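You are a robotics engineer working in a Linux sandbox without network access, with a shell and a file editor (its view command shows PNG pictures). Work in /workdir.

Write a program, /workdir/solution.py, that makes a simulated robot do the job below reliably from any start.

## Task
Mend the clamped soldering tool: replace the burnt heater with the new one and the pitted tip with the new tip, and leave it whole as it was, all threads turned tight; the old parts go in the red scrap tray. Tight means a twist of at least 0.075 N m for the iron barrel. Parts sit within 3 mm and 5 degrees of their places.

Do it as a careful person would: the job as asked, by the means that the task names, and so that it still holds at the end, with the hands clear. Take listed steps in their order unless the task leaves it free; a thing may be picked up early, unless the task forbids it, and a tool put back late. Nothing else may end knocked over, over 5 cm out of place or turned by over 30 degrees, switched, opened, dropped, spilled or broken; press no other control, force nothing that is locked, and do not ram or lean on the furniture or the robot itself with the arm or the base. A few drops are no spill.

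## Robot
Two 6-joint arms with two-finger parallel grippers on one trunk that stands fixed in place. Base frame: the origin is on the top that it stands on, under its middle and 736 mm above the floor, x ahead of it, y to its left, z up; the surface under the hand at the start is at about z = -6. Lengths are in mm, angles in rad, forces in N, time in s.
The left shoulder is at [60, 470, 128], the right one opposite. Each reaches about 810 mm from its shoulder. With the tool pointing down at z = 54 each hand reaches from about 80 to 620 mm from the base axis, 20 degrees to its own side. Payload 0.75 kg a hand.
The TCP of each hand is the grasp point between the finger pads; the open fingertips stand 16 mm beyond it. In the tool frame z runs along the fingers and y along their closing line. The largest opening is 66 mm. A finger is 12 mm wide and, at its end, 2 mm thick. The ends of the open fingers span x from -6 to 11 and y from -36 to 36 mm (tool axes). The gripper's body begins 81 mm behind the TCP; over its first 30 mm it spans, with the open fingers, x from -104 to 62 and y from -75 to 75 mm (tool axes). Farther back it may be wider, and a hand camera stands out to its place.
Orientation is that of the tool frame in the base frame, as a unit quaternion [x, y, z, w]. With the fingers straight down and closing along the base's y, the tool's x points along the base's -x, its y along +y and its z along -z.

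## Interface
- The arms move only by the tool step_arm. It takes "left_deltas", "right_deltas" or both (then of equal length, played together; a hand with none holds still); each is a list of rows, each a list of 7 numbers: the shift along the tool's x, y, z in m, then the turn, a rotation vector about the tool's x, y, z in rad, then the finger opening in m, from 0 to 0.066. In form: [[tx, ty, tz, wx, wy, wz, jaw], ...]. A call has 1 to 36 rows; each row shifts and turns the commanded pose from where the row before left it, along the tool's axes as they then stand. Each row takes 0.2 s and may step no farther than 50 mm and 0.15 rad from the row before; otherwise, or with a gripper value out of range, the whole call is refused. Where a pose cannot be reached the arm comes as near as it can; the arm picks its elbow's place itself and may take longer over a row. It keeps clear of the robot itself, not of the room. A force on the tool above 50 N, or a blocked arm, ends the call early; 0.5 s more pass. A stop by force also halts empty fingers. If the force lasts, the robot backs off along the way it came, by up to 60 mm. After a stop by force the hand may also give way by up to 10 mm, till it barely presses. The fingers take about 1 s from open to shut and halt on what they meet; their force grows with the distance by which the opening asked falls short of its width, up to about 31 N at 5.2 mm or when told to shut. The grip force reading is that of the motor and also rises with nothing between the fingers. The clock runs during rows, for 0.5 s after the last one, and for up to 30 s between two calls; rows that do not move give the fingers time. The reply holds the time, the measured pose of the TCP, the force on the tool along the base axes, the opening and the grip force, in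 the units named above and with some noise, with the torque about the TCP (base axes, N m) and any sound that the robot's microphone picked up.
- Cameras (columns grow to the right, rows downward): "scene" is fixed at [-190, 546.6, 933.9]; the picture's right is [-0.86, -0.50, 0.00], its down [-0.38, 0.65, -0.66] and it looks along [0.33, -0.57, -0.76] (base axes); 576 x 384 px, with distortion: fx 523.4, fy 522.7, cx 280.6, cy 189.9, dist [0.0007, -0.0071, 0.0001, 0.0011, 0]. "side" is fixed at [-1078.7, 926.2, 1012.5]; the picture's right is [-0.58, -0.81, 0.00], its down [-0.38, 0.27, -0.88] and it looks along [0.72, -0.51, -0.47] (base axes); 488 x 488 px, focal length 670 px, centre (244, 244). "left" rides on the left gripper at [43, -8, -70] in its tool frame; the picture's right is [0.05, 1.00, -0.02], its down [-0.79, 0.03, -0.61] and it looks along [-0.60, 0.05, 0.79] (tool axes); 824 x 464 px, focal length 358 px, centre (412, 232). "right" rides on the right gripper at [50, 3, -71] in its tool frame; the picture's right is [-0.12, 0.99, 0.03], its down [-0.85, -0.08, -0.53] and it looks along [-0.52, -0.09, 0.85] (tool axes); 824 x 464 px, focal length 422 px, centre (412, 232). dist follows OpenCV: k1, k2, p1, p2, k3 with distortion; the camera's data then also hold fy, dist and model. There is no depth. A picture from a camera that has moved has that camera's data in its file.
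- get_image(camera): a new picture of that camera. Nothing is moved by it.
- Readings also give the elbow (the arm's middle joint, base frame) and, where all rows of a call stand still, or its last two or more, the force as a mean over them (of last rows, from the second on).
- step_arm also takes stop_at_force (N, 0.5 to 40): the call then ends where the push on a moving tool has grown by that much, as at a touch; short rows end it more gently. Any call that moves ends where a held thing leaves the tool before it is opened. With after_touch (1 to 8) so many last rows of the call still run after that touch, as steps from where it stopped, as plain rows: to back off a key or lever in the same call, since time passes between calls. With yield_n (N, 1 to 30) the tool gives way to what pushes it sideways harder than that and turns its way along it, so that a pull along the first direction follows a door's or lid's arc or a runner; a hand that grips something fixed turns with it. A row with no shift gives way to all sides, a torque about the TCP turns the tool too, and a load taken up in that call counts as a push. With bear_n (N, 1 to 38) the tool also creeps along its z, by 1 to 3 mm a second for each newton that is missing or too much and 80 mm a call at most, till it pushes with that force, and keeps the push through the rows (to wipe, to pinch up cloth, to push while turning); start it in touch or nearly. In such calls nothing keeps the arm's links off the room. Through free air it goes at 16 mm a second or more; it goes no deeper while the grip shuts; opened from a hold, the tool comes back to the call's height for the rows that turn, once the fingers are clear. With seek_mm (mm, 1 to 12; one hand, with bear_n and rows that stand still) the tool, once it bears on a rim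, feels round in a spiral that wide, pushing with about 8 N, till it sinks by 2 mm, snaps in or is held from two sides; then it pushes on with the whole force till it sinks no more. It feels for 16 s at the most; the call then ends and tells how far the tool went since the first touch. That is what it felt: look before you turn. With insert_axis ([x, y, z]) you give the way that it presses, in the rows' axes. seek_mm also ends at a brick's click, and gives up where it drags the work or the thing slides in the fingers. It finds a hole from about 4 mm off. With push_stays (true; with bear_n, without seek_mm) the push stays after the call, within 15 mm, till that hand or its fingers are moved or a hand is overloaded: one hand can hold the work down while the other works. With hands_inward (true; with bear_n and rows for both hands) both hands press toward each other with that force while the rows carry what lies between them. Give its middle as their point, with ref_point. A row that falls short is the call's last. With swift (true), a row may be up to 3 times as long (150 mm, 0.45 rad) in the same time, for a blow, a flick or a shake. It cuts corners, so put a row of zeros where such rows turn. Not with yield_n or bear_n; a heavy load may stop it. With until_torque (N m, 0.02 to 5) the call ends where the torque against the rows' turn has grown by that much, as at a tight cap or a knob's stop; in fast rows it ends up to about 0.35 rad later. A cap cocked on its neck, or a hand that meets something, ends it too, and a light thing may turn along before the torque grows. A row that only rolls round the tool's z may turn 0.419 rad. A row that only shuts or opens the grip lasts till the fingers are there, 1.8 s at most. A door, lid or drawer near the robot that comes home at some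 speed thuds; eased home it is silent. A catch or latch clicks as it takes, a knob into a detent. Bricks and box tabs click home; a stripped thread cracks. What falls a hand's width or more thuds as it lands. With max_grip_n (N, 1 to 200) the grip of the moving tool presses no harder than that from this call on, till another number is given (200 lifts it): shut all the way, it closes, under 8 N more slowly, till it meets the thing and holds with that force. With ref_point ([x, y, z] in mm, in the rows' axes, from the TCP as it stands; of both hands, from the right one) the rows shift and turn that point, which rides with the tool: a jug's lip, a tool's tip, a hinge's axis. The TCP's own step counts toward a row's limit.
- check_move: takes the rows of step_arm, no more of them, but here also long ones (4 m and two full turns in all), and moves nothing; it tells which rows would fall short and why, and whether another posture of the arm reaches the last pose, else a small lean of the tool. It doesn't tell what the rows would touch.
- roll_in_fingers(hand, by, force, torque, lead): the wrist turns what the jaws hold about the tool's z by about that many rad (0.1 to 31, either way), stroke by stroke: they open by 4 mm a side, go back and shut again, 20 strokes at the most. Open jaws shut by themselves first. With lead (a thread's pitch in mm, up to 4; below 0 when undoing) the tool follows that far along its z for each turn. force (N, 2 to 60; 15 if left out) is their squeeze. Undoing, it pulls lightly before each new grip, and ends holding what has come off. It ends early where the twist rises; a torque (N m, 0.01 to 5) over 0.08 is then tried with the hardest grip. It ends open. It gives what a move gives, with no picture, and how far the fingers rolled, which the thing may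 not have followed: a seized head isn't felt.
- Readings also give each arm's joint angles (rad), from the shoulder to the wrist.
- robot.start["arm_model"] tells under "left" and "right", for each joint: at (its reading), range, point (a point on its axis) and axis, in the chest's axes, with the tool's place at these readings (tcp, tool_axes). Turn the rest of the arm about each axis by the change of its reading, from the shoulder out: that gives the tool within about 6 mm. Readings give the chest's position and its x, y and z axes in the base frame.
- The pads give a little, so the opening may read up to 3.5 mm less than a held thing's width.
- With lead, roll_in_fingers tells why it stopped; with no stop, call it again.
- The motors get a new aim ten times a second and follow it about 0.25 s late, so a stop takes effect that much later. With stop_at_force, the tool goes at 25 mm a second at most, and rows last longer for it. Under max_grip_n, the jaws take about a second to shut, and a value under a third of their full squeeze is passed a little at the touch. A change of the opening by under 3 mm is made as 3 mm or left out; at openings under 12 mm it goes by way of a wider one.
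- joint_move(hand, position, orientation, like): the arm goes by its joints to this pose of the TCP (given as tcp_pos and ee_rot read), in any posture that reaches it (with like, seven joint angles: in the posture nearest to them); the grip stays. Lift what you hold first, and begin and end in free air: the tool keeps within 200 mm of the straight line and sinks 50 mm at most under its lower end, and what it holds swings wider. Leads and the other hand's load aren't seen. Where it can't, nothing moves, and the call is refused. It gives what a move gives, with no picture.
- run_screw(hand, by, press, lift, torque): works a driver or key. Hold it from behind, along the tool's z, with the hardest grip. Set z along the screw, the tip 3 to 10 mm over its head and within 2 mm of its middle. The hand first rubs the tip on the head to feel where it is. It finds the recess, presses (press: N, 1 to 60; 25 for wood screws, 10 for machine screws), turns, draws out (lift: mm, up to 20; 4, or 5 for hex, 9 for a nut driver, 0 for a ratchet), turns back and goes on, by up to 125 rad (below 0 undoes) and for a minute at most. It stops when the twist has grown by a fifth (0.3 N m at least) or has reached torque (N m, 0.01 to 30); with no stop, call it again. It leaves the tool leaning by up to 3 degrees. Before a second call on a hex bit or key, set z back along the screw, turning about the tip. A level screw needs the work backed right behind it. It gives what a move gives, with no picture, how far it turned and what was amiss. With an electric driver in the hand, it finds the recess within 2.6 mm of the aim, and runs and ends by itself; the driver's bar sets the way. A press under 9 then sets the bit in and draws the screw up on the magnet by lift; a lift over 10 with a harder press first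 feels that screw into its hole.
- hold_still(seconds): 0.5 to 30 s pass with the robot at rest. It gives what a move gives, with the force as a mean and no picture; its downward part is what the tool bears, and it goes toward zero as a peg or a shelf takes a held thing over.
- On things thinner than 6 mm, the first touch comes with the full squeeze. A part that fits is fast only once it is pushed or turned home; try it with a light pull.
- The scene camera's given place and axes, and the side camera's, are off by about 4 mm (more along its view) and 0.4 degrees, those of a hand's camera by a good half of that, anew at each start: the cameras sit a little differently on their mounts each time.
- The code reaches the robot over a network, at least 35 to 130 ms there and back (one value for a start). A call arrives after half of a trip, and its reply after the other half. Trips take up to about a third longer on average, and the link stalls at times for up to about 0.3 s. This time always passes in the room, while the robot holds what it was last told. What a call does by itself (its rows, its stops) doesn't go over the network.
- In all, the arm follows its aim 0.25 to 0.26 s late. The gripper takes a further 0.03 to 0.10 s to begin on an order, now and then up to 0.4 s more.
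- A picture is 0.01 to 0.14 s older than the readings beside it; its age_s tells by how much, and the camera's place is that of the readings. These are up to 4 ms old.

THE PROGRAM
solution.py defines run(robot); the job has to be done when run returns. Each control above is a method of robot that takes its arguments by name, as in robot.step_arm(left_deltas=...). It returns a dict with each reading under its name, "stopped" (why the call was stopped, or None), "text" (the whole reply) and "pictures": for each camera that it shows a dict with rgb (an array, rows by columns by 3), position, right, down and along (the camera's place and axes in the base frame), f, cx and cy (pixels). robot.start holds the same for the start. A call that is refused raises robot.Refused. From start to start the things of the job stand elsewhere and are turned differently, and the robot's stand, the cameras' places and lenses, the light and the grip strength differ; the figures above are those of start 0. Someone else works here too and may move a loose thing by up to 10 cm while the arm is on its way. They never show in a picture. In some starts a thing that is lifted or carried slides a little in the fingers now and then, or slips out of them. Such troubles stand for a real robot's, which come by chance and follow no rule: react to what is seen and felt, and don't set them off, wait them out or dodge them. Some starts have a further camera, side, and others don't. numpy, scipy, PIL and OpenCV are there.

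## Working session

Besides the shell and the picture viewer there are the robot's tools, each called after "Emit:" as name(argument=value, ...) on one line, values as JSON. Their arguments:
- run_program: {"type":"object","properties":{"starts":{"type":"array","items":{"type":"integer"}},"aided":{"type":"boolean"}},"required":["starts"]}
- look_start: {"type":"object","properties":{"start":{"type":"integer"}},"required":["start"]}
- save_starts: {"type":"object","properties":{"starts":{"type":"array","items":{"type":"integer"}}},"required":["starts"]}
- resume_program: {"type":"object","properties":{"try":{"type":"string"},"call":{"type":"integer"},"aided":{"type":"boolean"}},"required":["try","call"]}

Start 0 reads:
time_s: 0.0
left_tcp_pos: [300.1, 469.4, 325.3]
left_ee_rot: [-0.001, 1.0, 0.001, -0.004]
left_ft_force: [0.9, 0.4, -0.6]
left_ft_torque: [-0.03, 0.01, 0.03]
left_opening: 65.9
left_grip_force: 0.1
left_joint angles: [0.002, -0.337, 0.0, 1.588, -0.002, 1.899, 0.003]
left_elbow: [17.2, 470.1, 431.0]
right_tcp_pos: [280.6, -216.4, 320.2]
right_ee_rot: [-0.001, 1.0, -0.004, -0.003]
right_ft_force: [0.3, 0.0, -0.4]
right_ft_torque: [-0.01, 0.01, -0.02]
right_opening: 65.9
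right_grip_force: 0.1
right_joint angles: [0.855, -0.024, 0.0, 1.29, 0.002, 1.887, 0.853]
right_elbow: [93.9, -431.1, 429.2]
chest position: [-0.1, 0.2, 128.0]
chest axes: [[1.0, -0.0003, 0.0], [0.0003, 1.0, 0.0], [0.0, 0.0, 1.0]]
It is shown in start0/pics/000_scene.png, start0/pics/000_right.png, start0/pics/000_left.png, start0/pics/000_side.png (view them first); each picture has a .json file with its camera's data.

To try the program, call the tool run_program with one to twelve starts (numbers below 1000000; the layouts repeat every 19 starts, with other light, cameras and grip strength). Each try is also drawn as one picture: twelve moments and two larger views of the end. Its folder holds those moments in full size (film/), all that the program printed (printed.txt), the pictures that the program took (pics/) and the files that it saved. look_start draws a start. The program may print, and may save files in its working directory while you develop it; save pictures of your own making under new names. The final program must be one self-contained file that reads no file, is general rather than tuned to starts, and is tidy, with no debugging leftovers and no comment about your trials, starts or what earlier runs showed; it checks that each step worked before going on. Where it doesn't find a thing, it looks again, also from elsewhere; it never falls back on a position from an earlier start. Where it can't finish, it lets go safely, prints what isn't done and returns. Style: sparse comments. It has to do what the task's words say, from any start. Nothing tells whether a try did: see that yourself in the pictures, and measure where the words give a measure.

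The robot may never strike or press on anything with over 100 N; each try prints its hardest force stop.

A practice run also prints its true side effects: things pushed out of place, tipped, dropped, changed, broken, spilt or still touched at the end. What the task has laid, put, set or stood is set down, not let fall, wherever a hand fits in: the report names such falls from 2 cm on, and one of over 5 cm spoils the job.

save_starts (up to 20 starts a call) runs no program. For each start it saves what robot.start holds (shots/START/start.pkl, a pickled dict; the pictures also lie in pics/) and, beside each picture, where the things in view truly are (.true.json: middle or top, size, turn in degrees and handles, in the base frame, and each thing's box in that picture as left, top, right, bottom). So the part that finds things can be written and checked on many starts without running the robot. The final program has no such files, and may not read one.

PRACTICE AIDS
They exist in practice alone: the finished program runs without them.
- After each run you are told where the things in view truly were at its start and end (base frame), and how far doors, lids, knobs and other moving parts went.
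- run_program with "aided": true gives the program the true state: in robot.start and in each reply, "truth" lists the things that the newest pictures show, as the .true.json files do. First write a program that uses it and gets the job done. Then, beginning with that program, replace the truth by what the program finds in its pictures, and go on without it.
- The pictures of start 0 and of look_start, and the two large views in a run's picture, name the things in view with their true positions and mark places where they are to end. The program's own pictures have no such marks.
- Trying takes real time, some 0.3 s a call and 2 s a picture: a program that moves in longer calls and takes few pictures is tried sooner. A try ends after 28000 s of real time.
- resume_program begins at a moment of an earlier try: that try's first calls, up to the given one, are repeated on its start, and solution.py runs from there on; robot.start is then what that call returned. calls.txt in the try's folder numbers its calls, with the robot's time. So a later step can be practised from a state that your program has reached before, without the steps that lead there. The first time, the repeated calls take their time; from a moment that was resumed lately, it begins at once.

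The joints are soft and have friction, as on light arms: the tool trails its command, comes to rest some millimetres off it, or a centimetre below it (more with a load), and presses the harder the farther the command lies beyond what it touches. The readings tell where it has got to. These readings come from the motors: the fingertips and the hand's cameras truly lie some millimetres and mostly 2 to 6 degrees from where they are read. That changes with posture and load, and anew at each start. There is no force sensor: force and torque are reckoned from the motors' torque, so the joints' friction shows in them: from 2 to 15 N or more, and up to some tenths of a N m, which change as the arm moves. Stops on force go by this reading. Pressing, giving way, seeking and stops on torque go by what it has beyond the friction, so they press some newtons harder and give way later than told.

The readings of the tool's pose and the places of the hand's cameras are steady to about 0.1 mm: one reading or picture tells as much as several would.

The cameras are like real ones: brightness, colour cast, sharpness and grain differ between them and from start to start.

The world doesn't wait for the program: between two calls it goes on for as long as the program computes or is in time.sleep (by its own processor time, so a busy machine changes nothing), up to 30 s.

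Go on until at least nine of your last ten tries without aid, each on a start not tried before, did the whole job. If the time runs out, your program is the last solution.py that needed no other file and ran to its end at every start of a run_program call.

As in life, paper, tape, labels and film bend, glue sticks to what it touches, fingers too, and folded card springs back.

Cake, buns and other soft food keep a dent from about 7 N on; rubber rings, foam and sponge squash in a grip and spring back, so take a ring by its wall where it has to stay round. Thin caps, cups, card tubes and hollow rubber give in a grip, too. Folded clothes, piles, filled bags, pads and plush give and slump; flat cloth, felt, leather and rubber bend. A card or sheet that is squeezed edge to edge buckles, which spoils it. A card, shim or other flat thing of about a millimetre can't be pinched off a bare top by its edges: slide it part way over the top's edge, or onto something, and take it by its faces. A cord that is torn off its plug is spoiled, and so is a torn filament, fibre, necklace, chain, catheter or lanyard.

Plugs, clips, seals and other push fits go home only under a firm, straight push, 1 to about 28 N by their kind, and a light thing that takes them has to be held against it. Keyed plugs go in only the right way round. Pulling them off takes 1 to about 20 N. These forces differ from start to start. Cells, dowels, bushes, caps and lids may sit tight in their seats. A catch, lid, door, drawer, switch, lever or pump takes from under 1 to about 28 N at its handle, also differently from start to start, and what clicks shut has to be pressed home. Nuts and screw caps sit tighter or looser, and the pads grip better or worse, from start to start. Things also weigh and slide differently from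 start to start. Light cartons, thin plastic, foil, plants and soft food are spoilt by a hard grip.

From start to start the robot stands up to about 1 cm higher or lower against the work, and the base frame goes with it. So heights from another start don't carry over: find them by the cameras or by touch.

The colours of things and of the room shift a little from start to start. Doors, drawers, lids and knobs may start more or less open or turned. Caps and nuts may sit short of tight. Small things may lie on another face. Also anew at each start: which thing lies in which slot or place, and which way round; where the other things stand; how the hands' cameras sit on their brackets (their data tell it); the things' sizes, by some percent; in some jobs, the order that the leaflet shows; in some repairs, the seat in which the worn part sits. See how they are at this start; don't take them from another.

```bash
cd /workdir; ls -laR . | head -50; cat start0/pics/*.json; nproc; free -g
```

```text
.:
total 16
drwxr-xr-x  4 agent agent 4096 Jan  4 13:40 .
drwxr-xr-x 22 root  root  4096 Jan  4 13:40 ..
drwxr-xr-x  2 agent agent 4096 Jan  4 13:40 pics
drwxr-xr-x  3 agent agent 4096 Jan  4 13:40 start0

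./pics:
total 8
drwxr-xr-x 2 agent agent 4096 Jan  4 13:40 .
drwxr-xr-x 4 agent agent 4096 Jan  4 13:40 ..

./start0:
total 12
drwxr-xr-x 3 agent agent 4096 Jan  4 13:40 .
drwxr-xr-x 4 agent agent 4096 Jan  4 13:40 ..
drwxr-xr-x 2 agent agent 4096 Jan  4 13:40 pics

./start0/pics:
total 1532
drwxr-xr-x 2 agent agent   4096 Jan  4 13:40 .
drwxr-xr-x 3 agent agent   4096 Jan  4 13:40 ..
-rw-r--r-- 1 agent agent    192 Jan  1  1970 000_left.json
-rw-r--r-- 1 agent agent 366487 Jan  1  1970 000_left.png
-rw-r--r-- 1 agent agent    198 Jan  1  1970 000_right.json
-rw-r--r-- 1 agent agent 526135 Jan  1  1970 000_right.png
-rw-r--r-- 1 agent agent    274 Jan  1  1970 000_scene.json
-rw-r--r-- 1 agent agent 280451 Jan  1  1970 000_scene.png
-rw-r--r-- 1 agent agent    196 Jan  1  1970 000_side.json
-rw-r--r-- 1 agent agent 360878 Jan  1  1970 000_side.png
{"position": [256.3, 461.3, 396.6], "right": [-0.0548, 0.9982, 0.0246], "down": [0.7994, 0.0291, 0.6], "along": [0.5982, 0.0526, -0.7996], "f": 358.0, "cx": 412.0, "cy": 232.0, "age_s": 0.015}{"position": [233.0, -213.3, 392.1], "right": [0.1171, 0.9925, -0.0357], "down": [0.8499, -0.0815, 0.5205], "along": [0.5137, -0.0913, -0.8532], "f": 421.7, "cx": 412.0, "cy": 232.0, "age_s": 0.025}{"position": [-190.0, 546.6, 933.9], "right": [-0.864, -0.5035, 0.0], "down": [-0.3804, 0.6528, -0.6551], "along": [0.3298, -0.5661, -0.7555], "f": 523.4, "cx": 280.6, "cy": 189.9, "fy": 522.7, "dist": [0.0007, -0.0071, 0.0001, 0.0011, 0], "model": "radial", "age_s": 0.106}{"position": [-1078.7, 926.2, 1012.5], "right": [-0.5805, -0.8142, 0.0], "down": [-0.38, 0.271, -0.8844], "along": [0.7201, -0.5134, -0.4667], "f": 670.4, "cx": 244.0, "cy": 244.0, "age_s": 0.053}2
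               total        used        free      shared  buff/cache   available
Mem:               3           0           3           0           0           3
Swap:              0           0           0
```

View /workdir/start0/pics/000_scene.png

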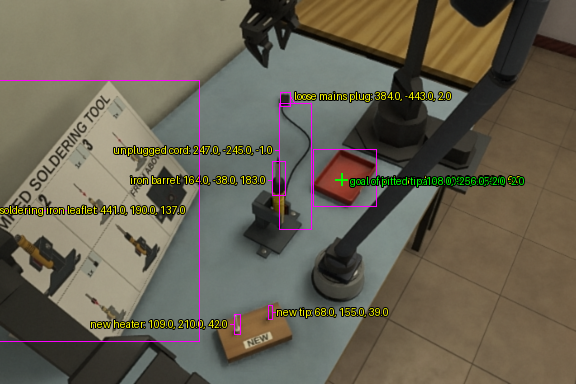

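View /workdir/start0/pics/000_right.png

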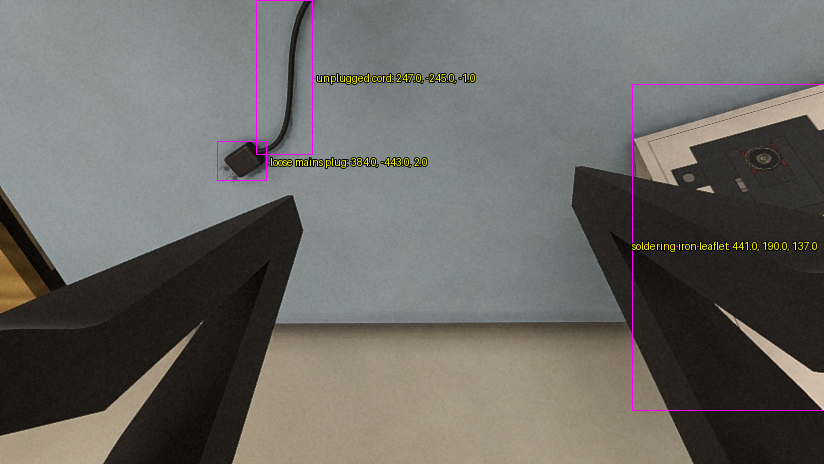

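View /workdir/start0/pics/000_left.png

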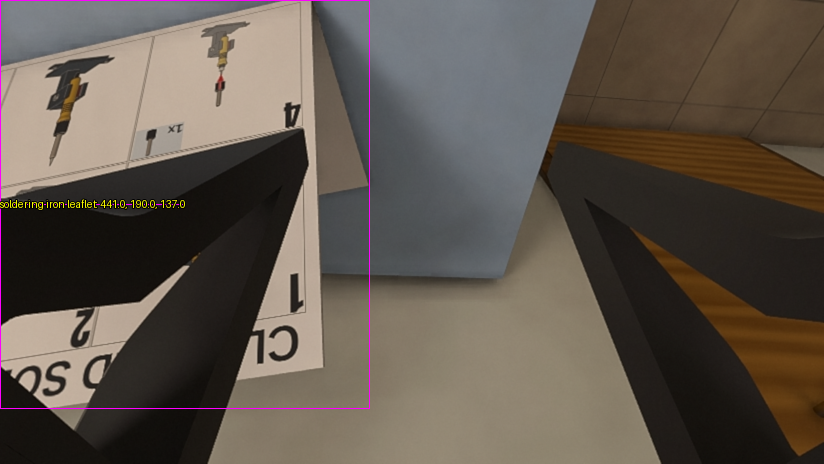

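View /workdir/start0/pics/000_side.png

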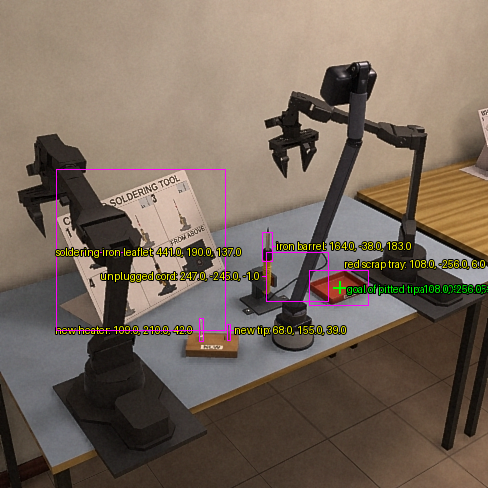

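Emit:
save_starts(starts=[0,1,2,3,4,5,6,7,8,9,10,11,12,13,14,15,16,17,18])

```text
shots/0: start.pkl, pics/000_scene.true.json, pics/000_right.true.json, pics/000_left.true.json, pics/000_side.true.json
shots/1: start.pkl, pics/000_scene.true.json, pics/000_right.true.json, pics/000_left.true.json, pics/000_side.true.json
shots/2: start.pkl, pics/000_scene.true.json, pics/000_right.true.json, pics/000_left.true.json, pics/000_side.true.json
shots/3: start.pkl, pics/000_scene.true.json, pics/000_right.true.json, pics/000_left.true.json, pics/000_side.true.json
shots/4: start.pkl, pics/000_scene.true.json, pics/000_right.true.json, pics/000_left.true.json, pics/000_side.true.json
shots/5: start.pkl, pics/000_scene.true.json, pics/000_right.true.json, pics/000_left.true.json, pics/000_side.true.json
shots/6: start.pkl, pics/000_scene.true.json, pics/000_right.true.json, pics/000_left.true.json, pics/000_side.true.json
shots/7: start.pkl, pics/000_scene.true.json, pics/000_right.true.json, pics/000_left.true.json, pics/000_side.true.json
shots/8: start.pkl, pics/000_scene.true.json, pics/000_right.true.json, pics/000_left.true.json, pics/000_side.true.json
shots/9: start.pkl, pics/000_scene.true.json, pics/000_right.true.json, pics/000_left.true.json, pics/000_side.true.json
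shots/10: start.pkl, pics/000_scene.true.json, pics/000_right.true.json, pics/000_left.true.json, pics/000_side.true.json
shots/11: start.pkl, pics/000_scene.true.json, pics/000_right.true.json, pics/000_left.true.json, pics/000_side.true.json
shots/12: start.pkl, pics/000_scene.true.json, pics/000_right.true.json, pics/000_left.true.json, pics/000_side.true.json
shots/13: start.pkl, pics/000_scene.true.json, pics/000_right.true.json, pics/000_left.true.json, pics/000_side.true.json
shots/14: start.pkl, pics/000_scene.true.json, pics/000_right.true.json, pics/000_left.true.json, pics/000_side.true.json
shots/15: start.pkl, pics/000_scene.true.json, pics/000_right.true.json, pics/000_left.true.json, pics/000_side.true.json
shots/16: start.pkl, pics/000_scene.true.json, pics/000_right.true.json, pics/000_left.true.json, pics/000_side.true.json
shots/17: start.pkl, pics/000_scene.true.json, pics/000_right.true.json, pics/000_left.true.json, pics/000_side.true.json
shots/18: start.pkl, pics/000_scene.true.json, pics/000_right.true.json, pics/000_left.true.json, pics/000_side.true.json
```

```bash
cd /workdir; ls -R shots/0; cat shots/0/pics/000_scene.true.json; echo; cat shots/0/pics/000_side.true.json; echo; python3 -c "
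import pickle
d=pickle.load(open('shots/0/start.pkl','rb'))
for k,v in d.items():
    if k=='pictures':
        for c,p in v.items():
            print(c,{kk:(vv if kk!='rgb' else vv.shape) for kk,vv in p.items()})
    else: print(k,v)
"; python3 -V; pip list 2>/dev/null
```

```text
shots/0:
pics
start.pkl

shots/0/pics:
000_left.json
000_left.png
000_left.true.json
000_right.json
000_right.png
000_right.true.json
000_scene.json
000_scene.png
000_scene.true.json
000_side.json
000_side.png
000_side.true.json
{"time_s": 0.0, "things": [{"name": "new tip", "centre": [68.0, 155.0, 39.0], "size": [8.0, 8.0, 48.0], "yaw": -178.0, "tilt": 0, "foot_top_z": [15.0, 63.0], "box": [268, 305, 272, 319]}, {"name": "new heater", "centre": [109.0, 210.0, 42.0], "size": [12.0, 12.0, 72.0], "yaw": -128.0, "tilt": 0, "foot_top_z": [6.0, 78.0], "box": [234, 314, 240, 334]}, {"name": "iron barrel", "centre": [164.0, -38.0, 183.0], "size": [26.0, 26.0, 79.0], "yaw": -92.0, "tilt": 0, "foot_top_z": [144.0, 223.0], "box": [272, 161, 285, 195]}, {"name": "red scrap tray", "top": [108.0, -256.0, -2.0], "size": [131.0, 95.0], "yaw": -92.0}, {"name": "unplugged cord", "centre": [247.0, -245.0, -1.0], "corners": [[373.0, -421.0, 2.0], [164.0, -38.0, 22.0], [163.0, -39.0, 16.0], [373.0, -421.0, 2.0]], "top_z": 22.0, "box": [279, 103, 311, 229]}, {"name": "red scrap tray", "centre": [108.0, -256.0, 6.0], "size": [139.0, 103.0, 24.0], "yaw": -92.0, "tilt": 0, "foot_top_z": [-6.0, 18.0], "box": [313, 149, 376, 206]}, {"name": "soldering iron leaflet", "centre": [441.0, 190.0, 137.0], "size": [453.0, 208.0, 286.0], "yaw": -76.0, "tilt": 0, "foot_top_z": [-6.0, 280.0], "box": [-8, 80, 199, 341]}, {"name": "loose mains plug", "centre": [384.0, -443.0, 2.0], "size": [50.0, 26.0, 16.0], "yaw": -65.0, "tilt":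 0, "foot_top_z": [-6.0, 10.0], "box": [280, 92, 290, 106]}]}
{"time_s": 0.0, "things": [{"name": "new tip", "centre": [68.0, 155.0, 39.0], "size": [8.0, 8.0, 48.0], "yaw": -178.0, "tilt": 0, "foot_top_z": [15.0, 63.0], "box": [227, 324, 230, 340]}, {"name": "new heater", "centre": [109.0, 210.0, 42.0], "size": [12.0, 12.0, 72.0], "yaw": -128.0, "tilt": 0, "foot_top_z": [6.0, 78.0], "box": [199, 318, 203, 341]}, {"name": "iron barrel", "centre": [164.0, -38.0, 183.0], "size": [26.0, 26.0, 79.0], "yaw": -92.0, "tilt": 0, "foot_top_z": [144.0, 223.0], "box": [262, 232, 272, 261]}, {"name": "red scrap tray", "top": [108.0, -256.0, -2.0], "size": [131.0, 95.0], "yaw": -92.0}, {"name": "unplugged cord", "centre": [247.0, -245.0, -1.0], "corners": [[373.0, -421.0, 2.0], [164.0, -38.0, 22.0], [163.0, -39.0, 16.0], [373.0, -421.0, 2.0]], "top_z": 22.0, "box": [266, 252, 328, 301]}, {"name": "red scrap tray", "centre": [108.0, -256.0, 6.0], "size": [139.0, 103.0, 24.0], "yaw": -92.0, "tilt": 0, "foot_top_z": [-6.0, 18.0], "box": [309, 270, 368, 305]}, {"name": "soldering iron leaflet", "centre": [441.0, 190.0, 137.0], "size": [453.0, 208.0, 286.0], "yaw": -76.0, "tilt": 0, "foot_top_z": [-6.0, 280.0], "box": [56, 169, 225, 330]}, {"name": "loose mains plug", "centre": [384.0, -443.0, 2.0], "size": [50.0, 26.0, 16.0], "yaw": -65.0, "tilt": 0, "foot_top_z": [-6.0, 10.0]}]}
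stopped None
text time_s: 0.0
left_tcp_pos: [300.1, 469.4, 325.3]
left_ee_rot: [-0.001, 1.0, 0.001, -0.004]
left_ft_force: [0.9, 0.4, -0.6]
left_ft_torque: [-0.03, 0.01, 0.03]
left_opening: 65.9
left_grip_force: 0.1
left_joint angles: [0.002, -0.337, 0.0, 1.588, -0.002, 1.899, 0.003]
left_elbow: [17.2, 470.1, 431.0]
right_tcp_pos: [280.6, -216.4, 320.2]
right_ee_rot: [-0.001, 1.0, -0.004, -0.003]
right_ft_force: [0.3, 0.0, -0.4]
right_ft_torque: [-0.01, 0.01, -0.02]
right_opening: 65.9
right_grip_force: 0.1
right_joint angles: [0.855, -0.024, 0.0, 1.29, 0.002, 1.887, 0.853]
right_elbow: [93.9, -431.1, 429.2]
chest position: [-0.1, 0.2, 128.0]
chest axes: [[1.0, -0.0003, 0.0], [0.0003, 1.0, 0.0], [0.0, 0.0, 1.0]]
time_s 0.0
left_tcp_pos [300.1, 469.4, 325.3]
left_ee_rot [-0.001, 1.0, 0.001, -0.004]
left_ft_force [0.9, 0.4, -0.6]
left_ft_torque [-0.03, 0.01, 0.03]
left_opening 65.9
left_grip_force 0.1
left_joint angles [0.002, -0.337, 0.0, 1.588, -0.002, 1.899, 0.003]
left_elbow [17.2, 470.1, 431.0]
right_tcp_pos [280.6, -216.4, 320.2]
right_ee_rot [-0.001, 1.0, -0.004, -0.003]
right_ft_force [0.3, 0.0, -0.4]
right_ft_torque [-0.01, 0.01, -0.02]
right_opening 65.9
right_grip_force 0.1
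right_joint angles [0.855, -0.024, 0.0, 1.29, 0.002, 1.887, 0.853]
right_elbow [93.9, -431.1, 429.2]
chest position [-0.1, 0.2, 128.0]
chest axes [[1.0, -0.0003, 0.0], [0.0003, 1.0, 0.0], [0.0, 0.0, 1.0]]
scene {'position': array([-190. ,  546.6,  933.9]), 'right': array([-0.864 , -0.5035,  0.    ]), 'down': array([-0.3804,  0.6528, -0.6551]), 'along': array([ 0.3298, -0.5661, -0.7555]), 'f': 523.4, 'cx': 280.6, 'cy': 189.9, 'fy': 522.7, 'dist': array([ 0.0007, -0.0071,  0.0001,  0.0011,  0.    ]), 'model': 'radial', 'age_s': 0.106, 'rgb': (384, 576, 3)}
right {'position': array([ 233. , -213.3,  392.1]), 'right': array([ 0.1171,  0.9925, -0.0357]), 'down': array([ 0.8499, -0.0815,  0.5205]), 'along': array([ 0.5137, -0.0913, -0.8532]), 'f': 421.7, 'cx': 412.0, 'cy': 232.0, 'age_s': 0.025, 'rgb': (464, 824, 3)}
left {'position': array([256.3, 461.3, 396.6]), 'right': array([-0.0548,  0.9982,  0.0246]), 'down': array([0.7994, 0.0291, 0.6   ]), 'along': array([ 0.5982,  0.0526, -0.7996]), 'f': 358.0, 'cx': 412.0, 'cy': 232.0, 'age_s': 0.015, 'rgb': (464, 824, 3)}
side {'position': array([-1078.7,   926.2,  1012.5]), 'right': array([-0.5805, -0.8142,  0.    ]), 'down': array([-0.38  ,  0.271 , -0.8844]), 'along': array([ 0.7201, -0.5134, -0.4667]), 'f': 670.4, 'cx': 244.0, 'cy': 244.0, 'age_s': 0.053, 'rgb': (488, 488, 3)}
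arm_model {'left': {'at': [0.00262, -0.33737, 0.0, 1.58895, -0.00192, 1.89962, 0.00349], 'range': [[-3.05433, 3.05433], [-1.81514, 1.22173], [0.0, 0.0], [0.03491, 3.10669], [-3.05433, 3.05433], [-1.8326, 2.19911], [-3.05433, 3.05433]], 'point': [[60.0, 470.0, -48.0], [60.0, 470.0, 0.0], [60.0, 470.0, 0.0], [16.9, 470.1, 302.8], [206.8, 469.6, 365.6], [301.7, 469.4, 397.0], [300.7, 469.6, 292.3]], 'axis': [[0.0, 0.0, -1.0], [0.0026, 1.0, 0.0], [0.0, 0.0, 0.0], [0.0026, 1.0, 0.0], [-0.9494, 0.0024, -0.3139], [0.0019, 1.0, 0.0019], [0.0095, -0.0019, 1.0]], 'slides': [False, False, False, False, False, False, False], 'tcp': [299.9, 469.8, 197.3], 'tool_axes': [[-1.0, -0.0023, 0.0087], [-0.0023, 1.0, 0.0019], [-0.0088, 0.0019, -1.0]]}, 'right': {'at': [0.85434, -0.02513, 0.0, 1.2891, 0.00157, 1.88722, 0.85277], 'range': [[-3.05433, 3.05433], [-1.81514, 1.22173], [0.0, 0.0], [0.03491, 3.10669], [-3.05433, 3.05433], [-1.8326, 2.19911], [-3.05433, 3.05433]], 'point': [[60.0, -470.0, -48.0], [60.0, -470.0, 0.0], [60.0, -470.0, 0.0], [94.1, -430.8, 301.4], [219.3, -287.0, 361.9], [281.9, -215.1, 392.1], [281.2, -215.8, 287.3]], 'axis': [[0.0, 0.0, 1.0], [-0.7542, 0.6567, 0.0], [0.0, 0.0, 0.0], [-0.7542, 0.6567, 0.0], [0.626, 0.7189, 0.3021], [-0.7545, 0.6563, 0.0014], [-0.0074, -0.0062, -1.0]], 'slides': [False, False, False, False, False, False, False], 'tcp': [280.5, -216.4, 192.3], 'tool_axes': [[-1.0, -0.0014, 0.0066], [-0.0014, 1.0, -0.0062], [-0.0066, -0.0062, -1.0]]}}
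Python 3.13.15
```

```bash
cd /workdir; mkdir -p dev; cat > dev/list.py <<'E'
import pickle,json,glob,numpy as np
from PIL import Image
ims=[]
for s in range(19):
    d=pickle.load(open(f'shots/{s}/start.pkl','rb'))
    T={}
    for f in glob.glob(f'shots/{s}/pics/*.true.json'):
        for t in json.load(open(f))['things']:
            if 'centre' in t: T[t['name']]=t
    print(s,list(d['pictures']),d['pictures']['scene']['position'],d['pictures']['scene']['rgb'].shape,d['pictures']['scene']['f'],d['pictures']['left']['f'],d['pictures']['right']['f'],d['left_tcp_pos'],d['right_tcp_pos'])
    for n,t in T.items():
        if 'cord' in n: continue
        print('    ',n,t['centre'],t['size'],t['yaw'],t['tilt'],t['foot_top_z'])
    ims.append(d['pictures']['scene']['rgb'])
W=Image.new('RGB',(576*3,384*3))
for k in range(3):
    W=Image.new('RGB',(576*3,384*3))
    for i,im in enumerate(ims[k*9:k*9+9]): W.paste(Image.fromarray(im),(576*(i%3),384*(i//3)))
    W.save(f'dev/m{k}.png')
E
python3 dev/list.py; python3 -c "
import numpy,scipy,cv2,PIL;print(numpy.__version__,scipy.__version__,cv2.__version__,PIL.__version__)"; python3 -c "import matplotlib"; python3 -c "import torch"; python3 -c "import sklearn"; which gcc g++
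```

```text
0 ['scene', 'right', 'left', 'side'] [-190.   546.6  933.9] (384, 576, 3) 523.4 358.0 421.7 [300.1, 469.4, 325.3] [280.6, -216.4, 320.2]
     new tip [68.0, 155.0, 39.0] [8.0, 8.0, 48.0] -178.0 0 [15.0, 63.0]
     new heater [109.0, 210.0, 42.0] [12.0, 12.0, 72.0] -128.0 0 [6.0, 78.0]
     iron barrel [164.0, -38.0, 183.0] [26.0, 26.0, 79.0] -92.0 0 [144.0, 223.0]
     red scrap tray [108.0, -256.0, 6.0] [139.0, 103.0, 24.0] -92.0 0 [-6.0, 18.0]
     soldering iron leaflet [441.0, 190.0, 137.0] [453.0, 208.0, 286.0] -76.0 0 [-6.0, 280.0]
     loose mains plug [384.0, -443.0, 2.0] [50.0, 26.0, 16.0] -65.0 0 [-6.0, 10.0]
1 ['scene', 'right', 'left', 'side'] [-234.6  441.5  817.7] (384, 576, 3) 474.3 437.3 385.2 [262.6, 124.8, 321.6] [254.8, -139.4, 345.4]
     new tip [131.0, 229.0, 40.0] [8.0, 8.0, 48.0] -114.0 0 [16.0, 64.0]
     new heater [98.0, 268.0, 43.0] [12.0, 12.0, 73.0] -56.0 0 [7.0, 79.0]
     iron barrel [124.0, -12.0, 185.0] [26.0, 26.0, 79.0] -88.0 0 [145.0, 225.0]
     soldering iron leaflet [378.0, 88.0, 122.0] [402.0, 184.0, 254.0] -75.0 0 [-5.0, 249.0]
     spares block [107.0, 238.0, 12.0] [129.0, 75.0, 34.0] -56.0 0 [-5.0, 29.0]
     red scrap tray [84.0, -233.0, 6.0] [150.0, 117.0, 23.0] -88.0 0 [-5.0, 18.0]
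2 ['scene', 'right', 'left', 'side'] [-541.5  365.3  859.2] (384, 576, 3) 529.6 361.8 380.2 [281.2, 310.5, 353.3] [300.6, -469.8, 351.0]
     new tip [-5.0, 243.0, 45.0] [8.0, 8.0, 48.0] 52.0 0 [20.0, 69.0]
     new heater [-3.0, 288.0, 47.0] [12.0, 12.0, 73.0] -114.0 0 [11.0, 84.0]
     iron barrel [58.0, 51.0, 189.0] [26.0, 26.0, 79.0] -91.0 0 [149.0, 228.0]
     soldering iron leaflet [338.0, 260.0, 123.0] [391.0, 179.0, 247.0] -68.0 0 [-1.0, 246.0]
     loose mains plug [253.0, -387.0, 7.0] [50.0, 26.0, 16.0] -89.0 0 [-1.0, 15.0]
3 ['scene', 'right', 'left', 'side'] [-248.4 1012.9  990.2] (384, 576, 3) 518.2 421.7 360.6 [267.9, 389.4, 385.5] [300.5, -469.8, 326.4]
     new tip [56.0, 148.0, 38.0] [7.0, 7.0, 46.0] 4.0 0 [15.0, 61.0]
     new heater [80.0, 191.0, 41.0] [11.0, 11.0, 69.0] -116.0 0 [6.0, 75.0]
     iron barrel [155.0, 111.0, 176.0] [24.0, 24.0, 75.0] -85.0 0 [138.0, 213.0]
     soldering iron leaflet [375.0, 273.0, 134.0] [440.0, 202.0, 278.0] -98.0 0 [-5.0, 273.0]
     loose mains plug [427.0, -248.0, 3.0] [50.0, 26.0, 16.0] -47.0 0 [-5.0, 11.0]
4 ['scene', 'right', 'left', 'side'] [-337.9  376.2  786.9] (384, 576, 3) 498.2 393.5 390.0 [275.9, 90.1, 324.0] [270.4, -106.5, 324.1]
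     new tip [77.0, 182.0, 42.0] [8.0, 8.0, 48.0] 81.0 0 [18.0, 67.0]
     new heater [59.0, 233.0, 45.0] [12.0, 12.0, 73.0] -52.0 0 [8.0, 82.0]
     iron barrel [172.0, -8.0, 188.0] [26.0, 26.0, 80.0] -84.0 0 [148.0, 228.0]
     pitted tip [172.0, -8.0, 219.0] [8.0, 8.0, 48.0] -84.0 0 [195.0, 243.0]
     soldering iron leaflet [368.0, 150.0, 125.0] [407.0, 186.0, 257.0] -72.0 0 [-3.0, 253.0]
     red scrap tray [147.0, -232.0, 7.0] [152.0, 110.0, 21.0] -84.0 0 [-3.0, 17.0]
     spares block [71.0, 203.0, 14.0] [129.0, 75.0, 34.0] -52.0 0 [-3.0, 31.0]
5 ['scene', 'right', 'left', 'side'] [-278.5 -655.7  607.9] (384, 576, 3) 503.8 350.4 373.1 [267.9, 111.4, 298.4] [259.9, -128.8, 298.9]
     new tip [87.0, 174.0, 33.0] [7.0, 7.0, 44.0] -120.0 0 [12.0, 55.0]
     new heater [93.0, 215.0, 36.0] [11.0, 11.0, 66.0] -80.0 0 [3.0, 69.0]
     iron barrel [163.0, 8.0, 165.0] [23.0, 23.0, 72.0] -84.0 0 [129.0, 201.0]
     soldering iron leaflet [381.0, 142.0, 128.0] [430.0, 197.0, 272.0] -81.0 0 [-8.0, 264.0]
     red scrap tray [136.0, -216.0, 3.0] [153.0, 104.0, 23.0] -84.0 0 [-8.0, 15.0]
     spares block [90.0, 187.0, 8.0] [117.0, 68.0, 31.0] -80.0 0 [-8.0, 23.0]
     loose mains plug [427.0, -380.0, 0.0] [50.0, 26.0, 16.0] -67.0 0 [-8.0, 8.0]
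6 ['scene', 'right', 'left', 'side'] [-584.4  664.8 1133.2] (384, 576, 3) 528.6 432.9 428.4 [300.4, 470.5, 339.6] [290.1, -302.3, 343.4]
     new tip [139.0, 175.0, 30.0] [7.0, 7.0, 42.0] -96.0 0 [9.0, 52.0]
     new heater [128.0, 206.0, 33.0] [10.0, 10.0, 64.0] -78.0 0 [1.0, 65.0]
     iron barrel [115.0, -53.0, 157.0] [23.0, 23.0, 70.0] -90.0 0 [123.0, 192.0]
     loose mains plug [374.0, -439.0, -2.0] [50.0, 26.0, 16.0] -51.0 0 [-10.0, 6.0]
     red scrap tray [64.0, -273.0, 1.0] [145.0, 111.0, 22.0] -90.0 0 [-10.0, 12.0]
     soldering iron leaflet [395.0, 19.0, 117.0] [399.0, 183.0, 252.0] -83.0 0 [-10.0, 243.0]
7 ['scene', 'right', 'left', 'side'] [-369.  -595.7 1200.2] (384, 576, 3) 515.1 381.2 371.6 [300.3, 470.0, 347.0] [281.4, -216.0, 349.2]
     new tip [225.0, 71.0, 37.0] [7.0, 7.0, 42.0] -168.0 0 [16.0, 58.0]
     new heater [207.0, 94.0, 39.0] [10.0, 10.0, 64.0] -71.0 0 [7.0, 71.0]
     iron barrel [122.0, -16.0, 164.0] [23.0, 23.0, 70.0] -89.0 0 [129.0, 199.0]
     loose mains plug [323.0, -405.0, 5.0] [50.0, 26.0, 16.0] -45.0 0 [-3.0, 13.0]
     red scrap tray [76.0, -237.0, 8.0] [142.0, 116.0, 22.0] -89.0 0 [-3.0, 19.0]
     soldering iron leaflet [384.0, 79.0, 138.0] [446.0, 205.0, 282.0] -89.0 0 [-3.0, 279.0]
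     spares block [209.0, 67.0, 12.0] [113.0, 66.0, 30.0] -71.0 0 [-3.0, 27.0]
8 ['scene', 'right', 'left', 'side'] [-212.4  393.7  782.2] (384, 576, 3) 528.6 426.7 384.9 [256.8, 135.3, 322.5] [271.0, -104.4, 321.9]
     new tip [251.0, 127.0, 41.0] [8.0, 8.0, 48.0] 136.0 0 [16.0, 65.0]
     new heater [252.0, 191.0, 43.0] [12.0, 12.0, 73.0] -110.0 0 [7.0, 80.0]
     iron barrel [184.0, 27.0, 185.0] [26.0, 26.0, 79.0] -89.0 0 [146.0, 225.0]
     pitted tip [184.0, 27.0, 217.0] [8.0, 8.0, 48.0] -89.0 0 [193.0, 241.0]
     spares block [233.0, 166.0, 12.0] [129.0, 75.0, 34.0] -110.0 0 [-5.0, 29.0]
     soldering iron leaflet [479.0, 43.0, 119.0] [393.0, 180.0, 248.0] -71.0 0 [-5.0, 243.0]
     red scrap tray [137.0, -193.0, 6.0] [150.0, 116.0, 23.0] -89.0 0 [-5.0, 18.0]
     loose mains plug [384.0, -403.0, 3.0] [50.0, 26.0, 16.0] -90.0 0 [-5.0, 11.0]
9 ['scene', 'right', 'left', 'side'] [-550.8 -450.8  656.7] (384, 576, 3) 528.6 352.6 429.0 [305.3, 181.0, 299.9] [280.3, -75.9, 298.1]
     new tip [4.0, 135.0, 34.0] [7.0, 7.0, 44.0] 149.0 0 [12.0, 56.0]
     new heater [13.0, 173.0, 36.0] [11.0, 11.0, 66.0] -103.0 0 [3.0, 70.0]
     iron barrel [121.0, 41.0, 166.0] [23.0, 23.0, 72.0] -94.0 0 [130.0, 202.0]
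     soldering iron leaflet [380.0, 206.0, 125.0] [420.0, 193.0, 265.0] -101.0 0 [-8.0, 258.0]
     red scrap tray [56.0, -175.0, 4.0] [162.0, 116.0, 23.0] -94.0 0 [-8.0, 15.0]
     loose mains plug [304.0, -391.0, 0.0] [50.0, 26.0, 16.0] -60.0 0 [-8.0, 8.0]
     spares block [-1.0, 148.0, 8.0] [117.0, 68.0, 31.0] -103.0 0 [-8.0, 24.0]
10 ['scene', 'right', 'left', 'side'] [-524.9 -729.   825.3] (384, 576, 3) 518.2 375.0 404.1 [271.2, 105.3, 349.1] [266.8, -114.6, 349.1]
     new tip [259.0, 216.0, 32.0] [7.0, 7.0, 44.0] -128.0 0 [11.0, 54.0]
     new heater [289.0, 246.0, 35.0] [11.0, 11.0, 66.0] -124.0 0 [2.0, 68.0]
     iron barrel [158.0, 10.0, 163.0] [23.0, 23.0, 72.0] -94.0 0 [127.0, 199.0]
     soldering iron leaflet [482.0, -19.0, 121.0] [412.0, 189.0, 260.0] -95.0 0 [-9.0, 252.0]
     spares block [267.0, 228.0, 7.0] [116.0, 68.0, 31.0] -124.0 0 [-9.0, 22.0]
     red scrap tray [91.0, -205.0, 2.0] [140.0, 119.0, 21.0] -94.0 0 [-9.0, 12.0]
11 ['scene', 'right', 'left', 'side'] [-321.8 -400.5  857.3] (384, 576, 3) 421.0 409.6 413.4 [396.8, 469.6, 303.5] [298.9, -191.2, 308.7]
     new tip [198.0, 117.0, 42.0] [7.0, 7.0, 44.0] -97.0 0 [19.0, 64.0]
     new heater [209.0, 179.0, 44.0] [11.0, 11.0, 67.0] -100.0 0 [11.0, 78.0]
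     iron barrel [152.0, 0.0, 175.0] [24.0, 24.0, 73.0] -95.0 0 [138.0, 211.0]
     loose mains plug [369.0, -402.0, 8.0] [50.0, 26.0, 16.0] -52.0 0 [0.0, 16.0]
     red scrap tray [85.0, -215.0, 11.0] [160.0, 114.0, 23.0] -95.0 0 [0.0, 23.0]
     soldering iron leaflet [438.0, 114.0, 131.0] [417.0, 191.0, 263.0] -93.0 0 [0.0, 263.0]
12 ['scene', 'right', 'left', 'side'] [693.2 481.5 960.1] (384, 576, 3) 518.2 408.6 406.8 [396.5, 469.6, 293.9] [285.1, -210.0, 299.4]
     new tip [259.0, -150.0, 36.0] [7.0, 7.0, 43.0] -91.0 0 [15.0, 58.0]
     new heater [270.0, -207.0, 39.0] [11.0, 11.0, 65.0] 87.0 0 [6.0, 71.0]
     iron barrel [120.0, -63.0, 165.0] [23.0, 23.0, 71.0] 89.0 0 [130.0, 201.0]
     spares block [278.0, -180.0, 11.0] [115.0, 67.0, 31.0] 87.0 0 [-4.0, 26.0]
13 ['scene', 'right', 'left', 'side'] [-487.  -319.7  881.6] (384, 576, 3) 539.2 367.4 381.0 [300.2, 470.6, 325.6] [297.8, -337.1, 317.1]
     new tip [167.0, 96.0, 38.0] [7.0, 7.0, 48.0] -166.0 0 [14.0, 62.0]
     new heater [171.0, 160.0, 41.0] [12.0, 12.0, 72.0] -107.0 0 [5.0, 76.0]
     iron barrel [93.0, -21.0, 180.0] [25.0, 25.0, 78.0] -88.0 0 [141.0, 220.0]
     loose mains plug [305.0, -450.0, 1.0] [50.0, 26.0, 16.0] -54.0 0 [-7.0, 9.0]
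     soldering iron leaflet [378.0, 182.0, 136.0] [453.0, 208.0, 286.0] -100.0 0 [-7.0, 279.0]
     red scrap tray [52.0, -243.0, 4.0] [139.0, 108.0, 23.0] -88.0 0 [-7.0, 16.0]
14 ['scene', 'right', 'left', 'side'] [-280.9 -426.1  918.3] (384, 576, 3) 357.9 414.8 360.1 [299.9, 470.1, 325.5] [283.2, -307.7, 353.4]
     new heater [72.0, 163.0, 40.0] [11.0, 11.0, 65.0] -124.0 0 [7.0, 72.0]
     iron barrel [99.0, -68.0, 166.0] [23.0, 23.0, 71.0] -94.0 0 [131.0, 202.0]
     loose mains plug [359.0, -464.0, 5.0] [50.0, 26.0, 16.0] -68.0 0 [-3.0, 13.0]
     red scrap tray [35.0, -284.0, 8.0] [161.0, 105.0, 23.0] -93.0 0 [-3.0, 20.0]
15 ['scene', 'right', 'left', 'side'] [-760.5 -808.2 1356.2] (384, 576, 3) 508.0 407.7 395.8 [300.1, 469.8, 346.1] [272.0, -226.8, 350.6]
     new tip [136.0, 103.0, 39.0] [7.0, 7.0, 42.0] -79.0 0 [18.0, 60.0]
     new heater [114.0, 157.0, 41.0] [10.0, 10.0, 64.0] -80.0 0 [10.0, 73.0]
     iron barrel [134.0, -7.0, 165.0] [22.0, 22.0, 69.0] -85.0 0 [130.0, 200.0]
     soldering iron leaflet [332.0, 199.0, 142.0] [450.0, 207.0, 285.0] -87.0 0 [-1.0, 284.0]
     loose mains plug [380.0, -374.0, 7.0] [50.0, 26.0, 16.0] -49.0 0 [-1.0, 15.0]
     red scrap tray [103.0, -231.0, 10.0] [147.0, 115.0, 23.0] -85.0 0 [-1.0, 22.0]
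16 ['scene', 'right', 'left', 'side'] [-255.1 -560.9  768. ] (384, 576, 3) 390.9 350.4 354.0 [300.3, 469.6, 325.7] [313.1, -278.3, 322.5]
     new tip [140.0, 107.0, 41.0] [8.0, 8.0, 48.0] -93.0 0 [17.0, 65.0]
     new heater [145.0, 170.0, 43.0] [12.0, 12.0, 73.0] -108.0 0 [7.0, 80.0]
     iron barrel [100.0, -14.0, 185.0] [26.0, 26.0, 79.0] -96.0 0 [146.0, 225.0]
     loose mains plug [341.0, -408.0, 3.0] [50.0, 26.0, 16.0] -66.0 0 [-5.0, 11.0]
     red scrap tray [26.0, -227.0, 6.0] [143.0, 105.0, 22.0] -96.0 0 [-5.0, 17.0]
     soldering iron leaflet [353.0, 87.0, 125.0] [409.0, 188.0, 259.0] -81.0 0 [-5.0, 254.0]
17 ['scene', 'right', 'left', 'side'] [-124.   429.3  887.6] (384, 576, 3) 387.3 428.2 425.7 [260.3, 130.0, 312.3] [300.4, -470.0, 325.6]
     new tip [105.0, 122.0, 39.0] [7.0, 7.0, 46.0] -105.0 0 [16.0, 62.0]
     new heater [75.0, 174.0, 41.0] [11.0, 11.0, 70.0] -74.0 0 [6.0, 76.0]
     iron barrel [184.0, 57.0, 177.0] [25.0, 25.0, 76.0] -89.0 0 [139.0, 215.0]
     soldering iron leaflet [493.0, 51.0, 135.0] [443.0, 203.0, 280.0] -87.0 0 [-5.0, 275.0]
     spares block [75.0, 144.0, 11.0] [123.0, 72.0, 33.0] -74.0 0 [-5.0, 28.0]
     loose mains plug [431.0, -309.0, 3.0] [50.0, 26.0, 16.0] -57.0 0 [-5.0, 11.0]
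     red scrap tray [138.0, -164.0, 6.0] [153.0, 115.0, 22.0] -89.0 0 [-5.0, 17.0]
18 ['scene', 'right', 'left', 'side'] [-20.3 699.9 849.9] (384, 576, 3) 513.1 410.7 434.7 [370.7, 360.8, 301.1] [300.5, -469.8, 325.5]
     new tip [62.0, 212.0, 35.0] [7.0, 7.0, 44.0] -161.0 0 [13.0, 57.0]
     new heater [50.0, 265.0, 37.0] [11.0, 11.0, 67.0] -77.0 0 [4.0, 70.0]
     iron barrel [93.0, 27.0, 167.0] [23.0, 23.0, 72.0] -96.0 0 [131.0, 203.0]
     loose mains plug [261.0, -424.0, 1.0] [50.0, 26.0, 16.0] -99.0 0 [-7.0, 9.0]
     soldering iron leaflet [375.0, 32.0, 128.0] [426.0, 195.0, 269.0] -106.0 0 [-7.0, 262.0]
2.3.5 1.16.1 4.12.0 12.3.0Traceback (most recent call last):
  File "<string>", line 1, in <module>
    import matplotlib
ModuleNotFoundError: No module named 'matplotlib'
Traceback (most recent call last):
  File "<string>", line 1, in <module>
    import torch
ModuleNotFoundError: No module named 'torch'
Traceback (most recent call last):
  File "<string>", line 1, in <module>
    import sklearn
ModuleNotFoundError: No module named 'sklearn'
which: no gcc in (/usr/local/sbin:/usr/local/bin:/usr/sbin:/usr/bin:/sbin:/bin)
which: no g++ in (/usr/local/sbin:/usr/local/bin:/usr/sbin:/usr/bin:/sbin:/bin)
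```

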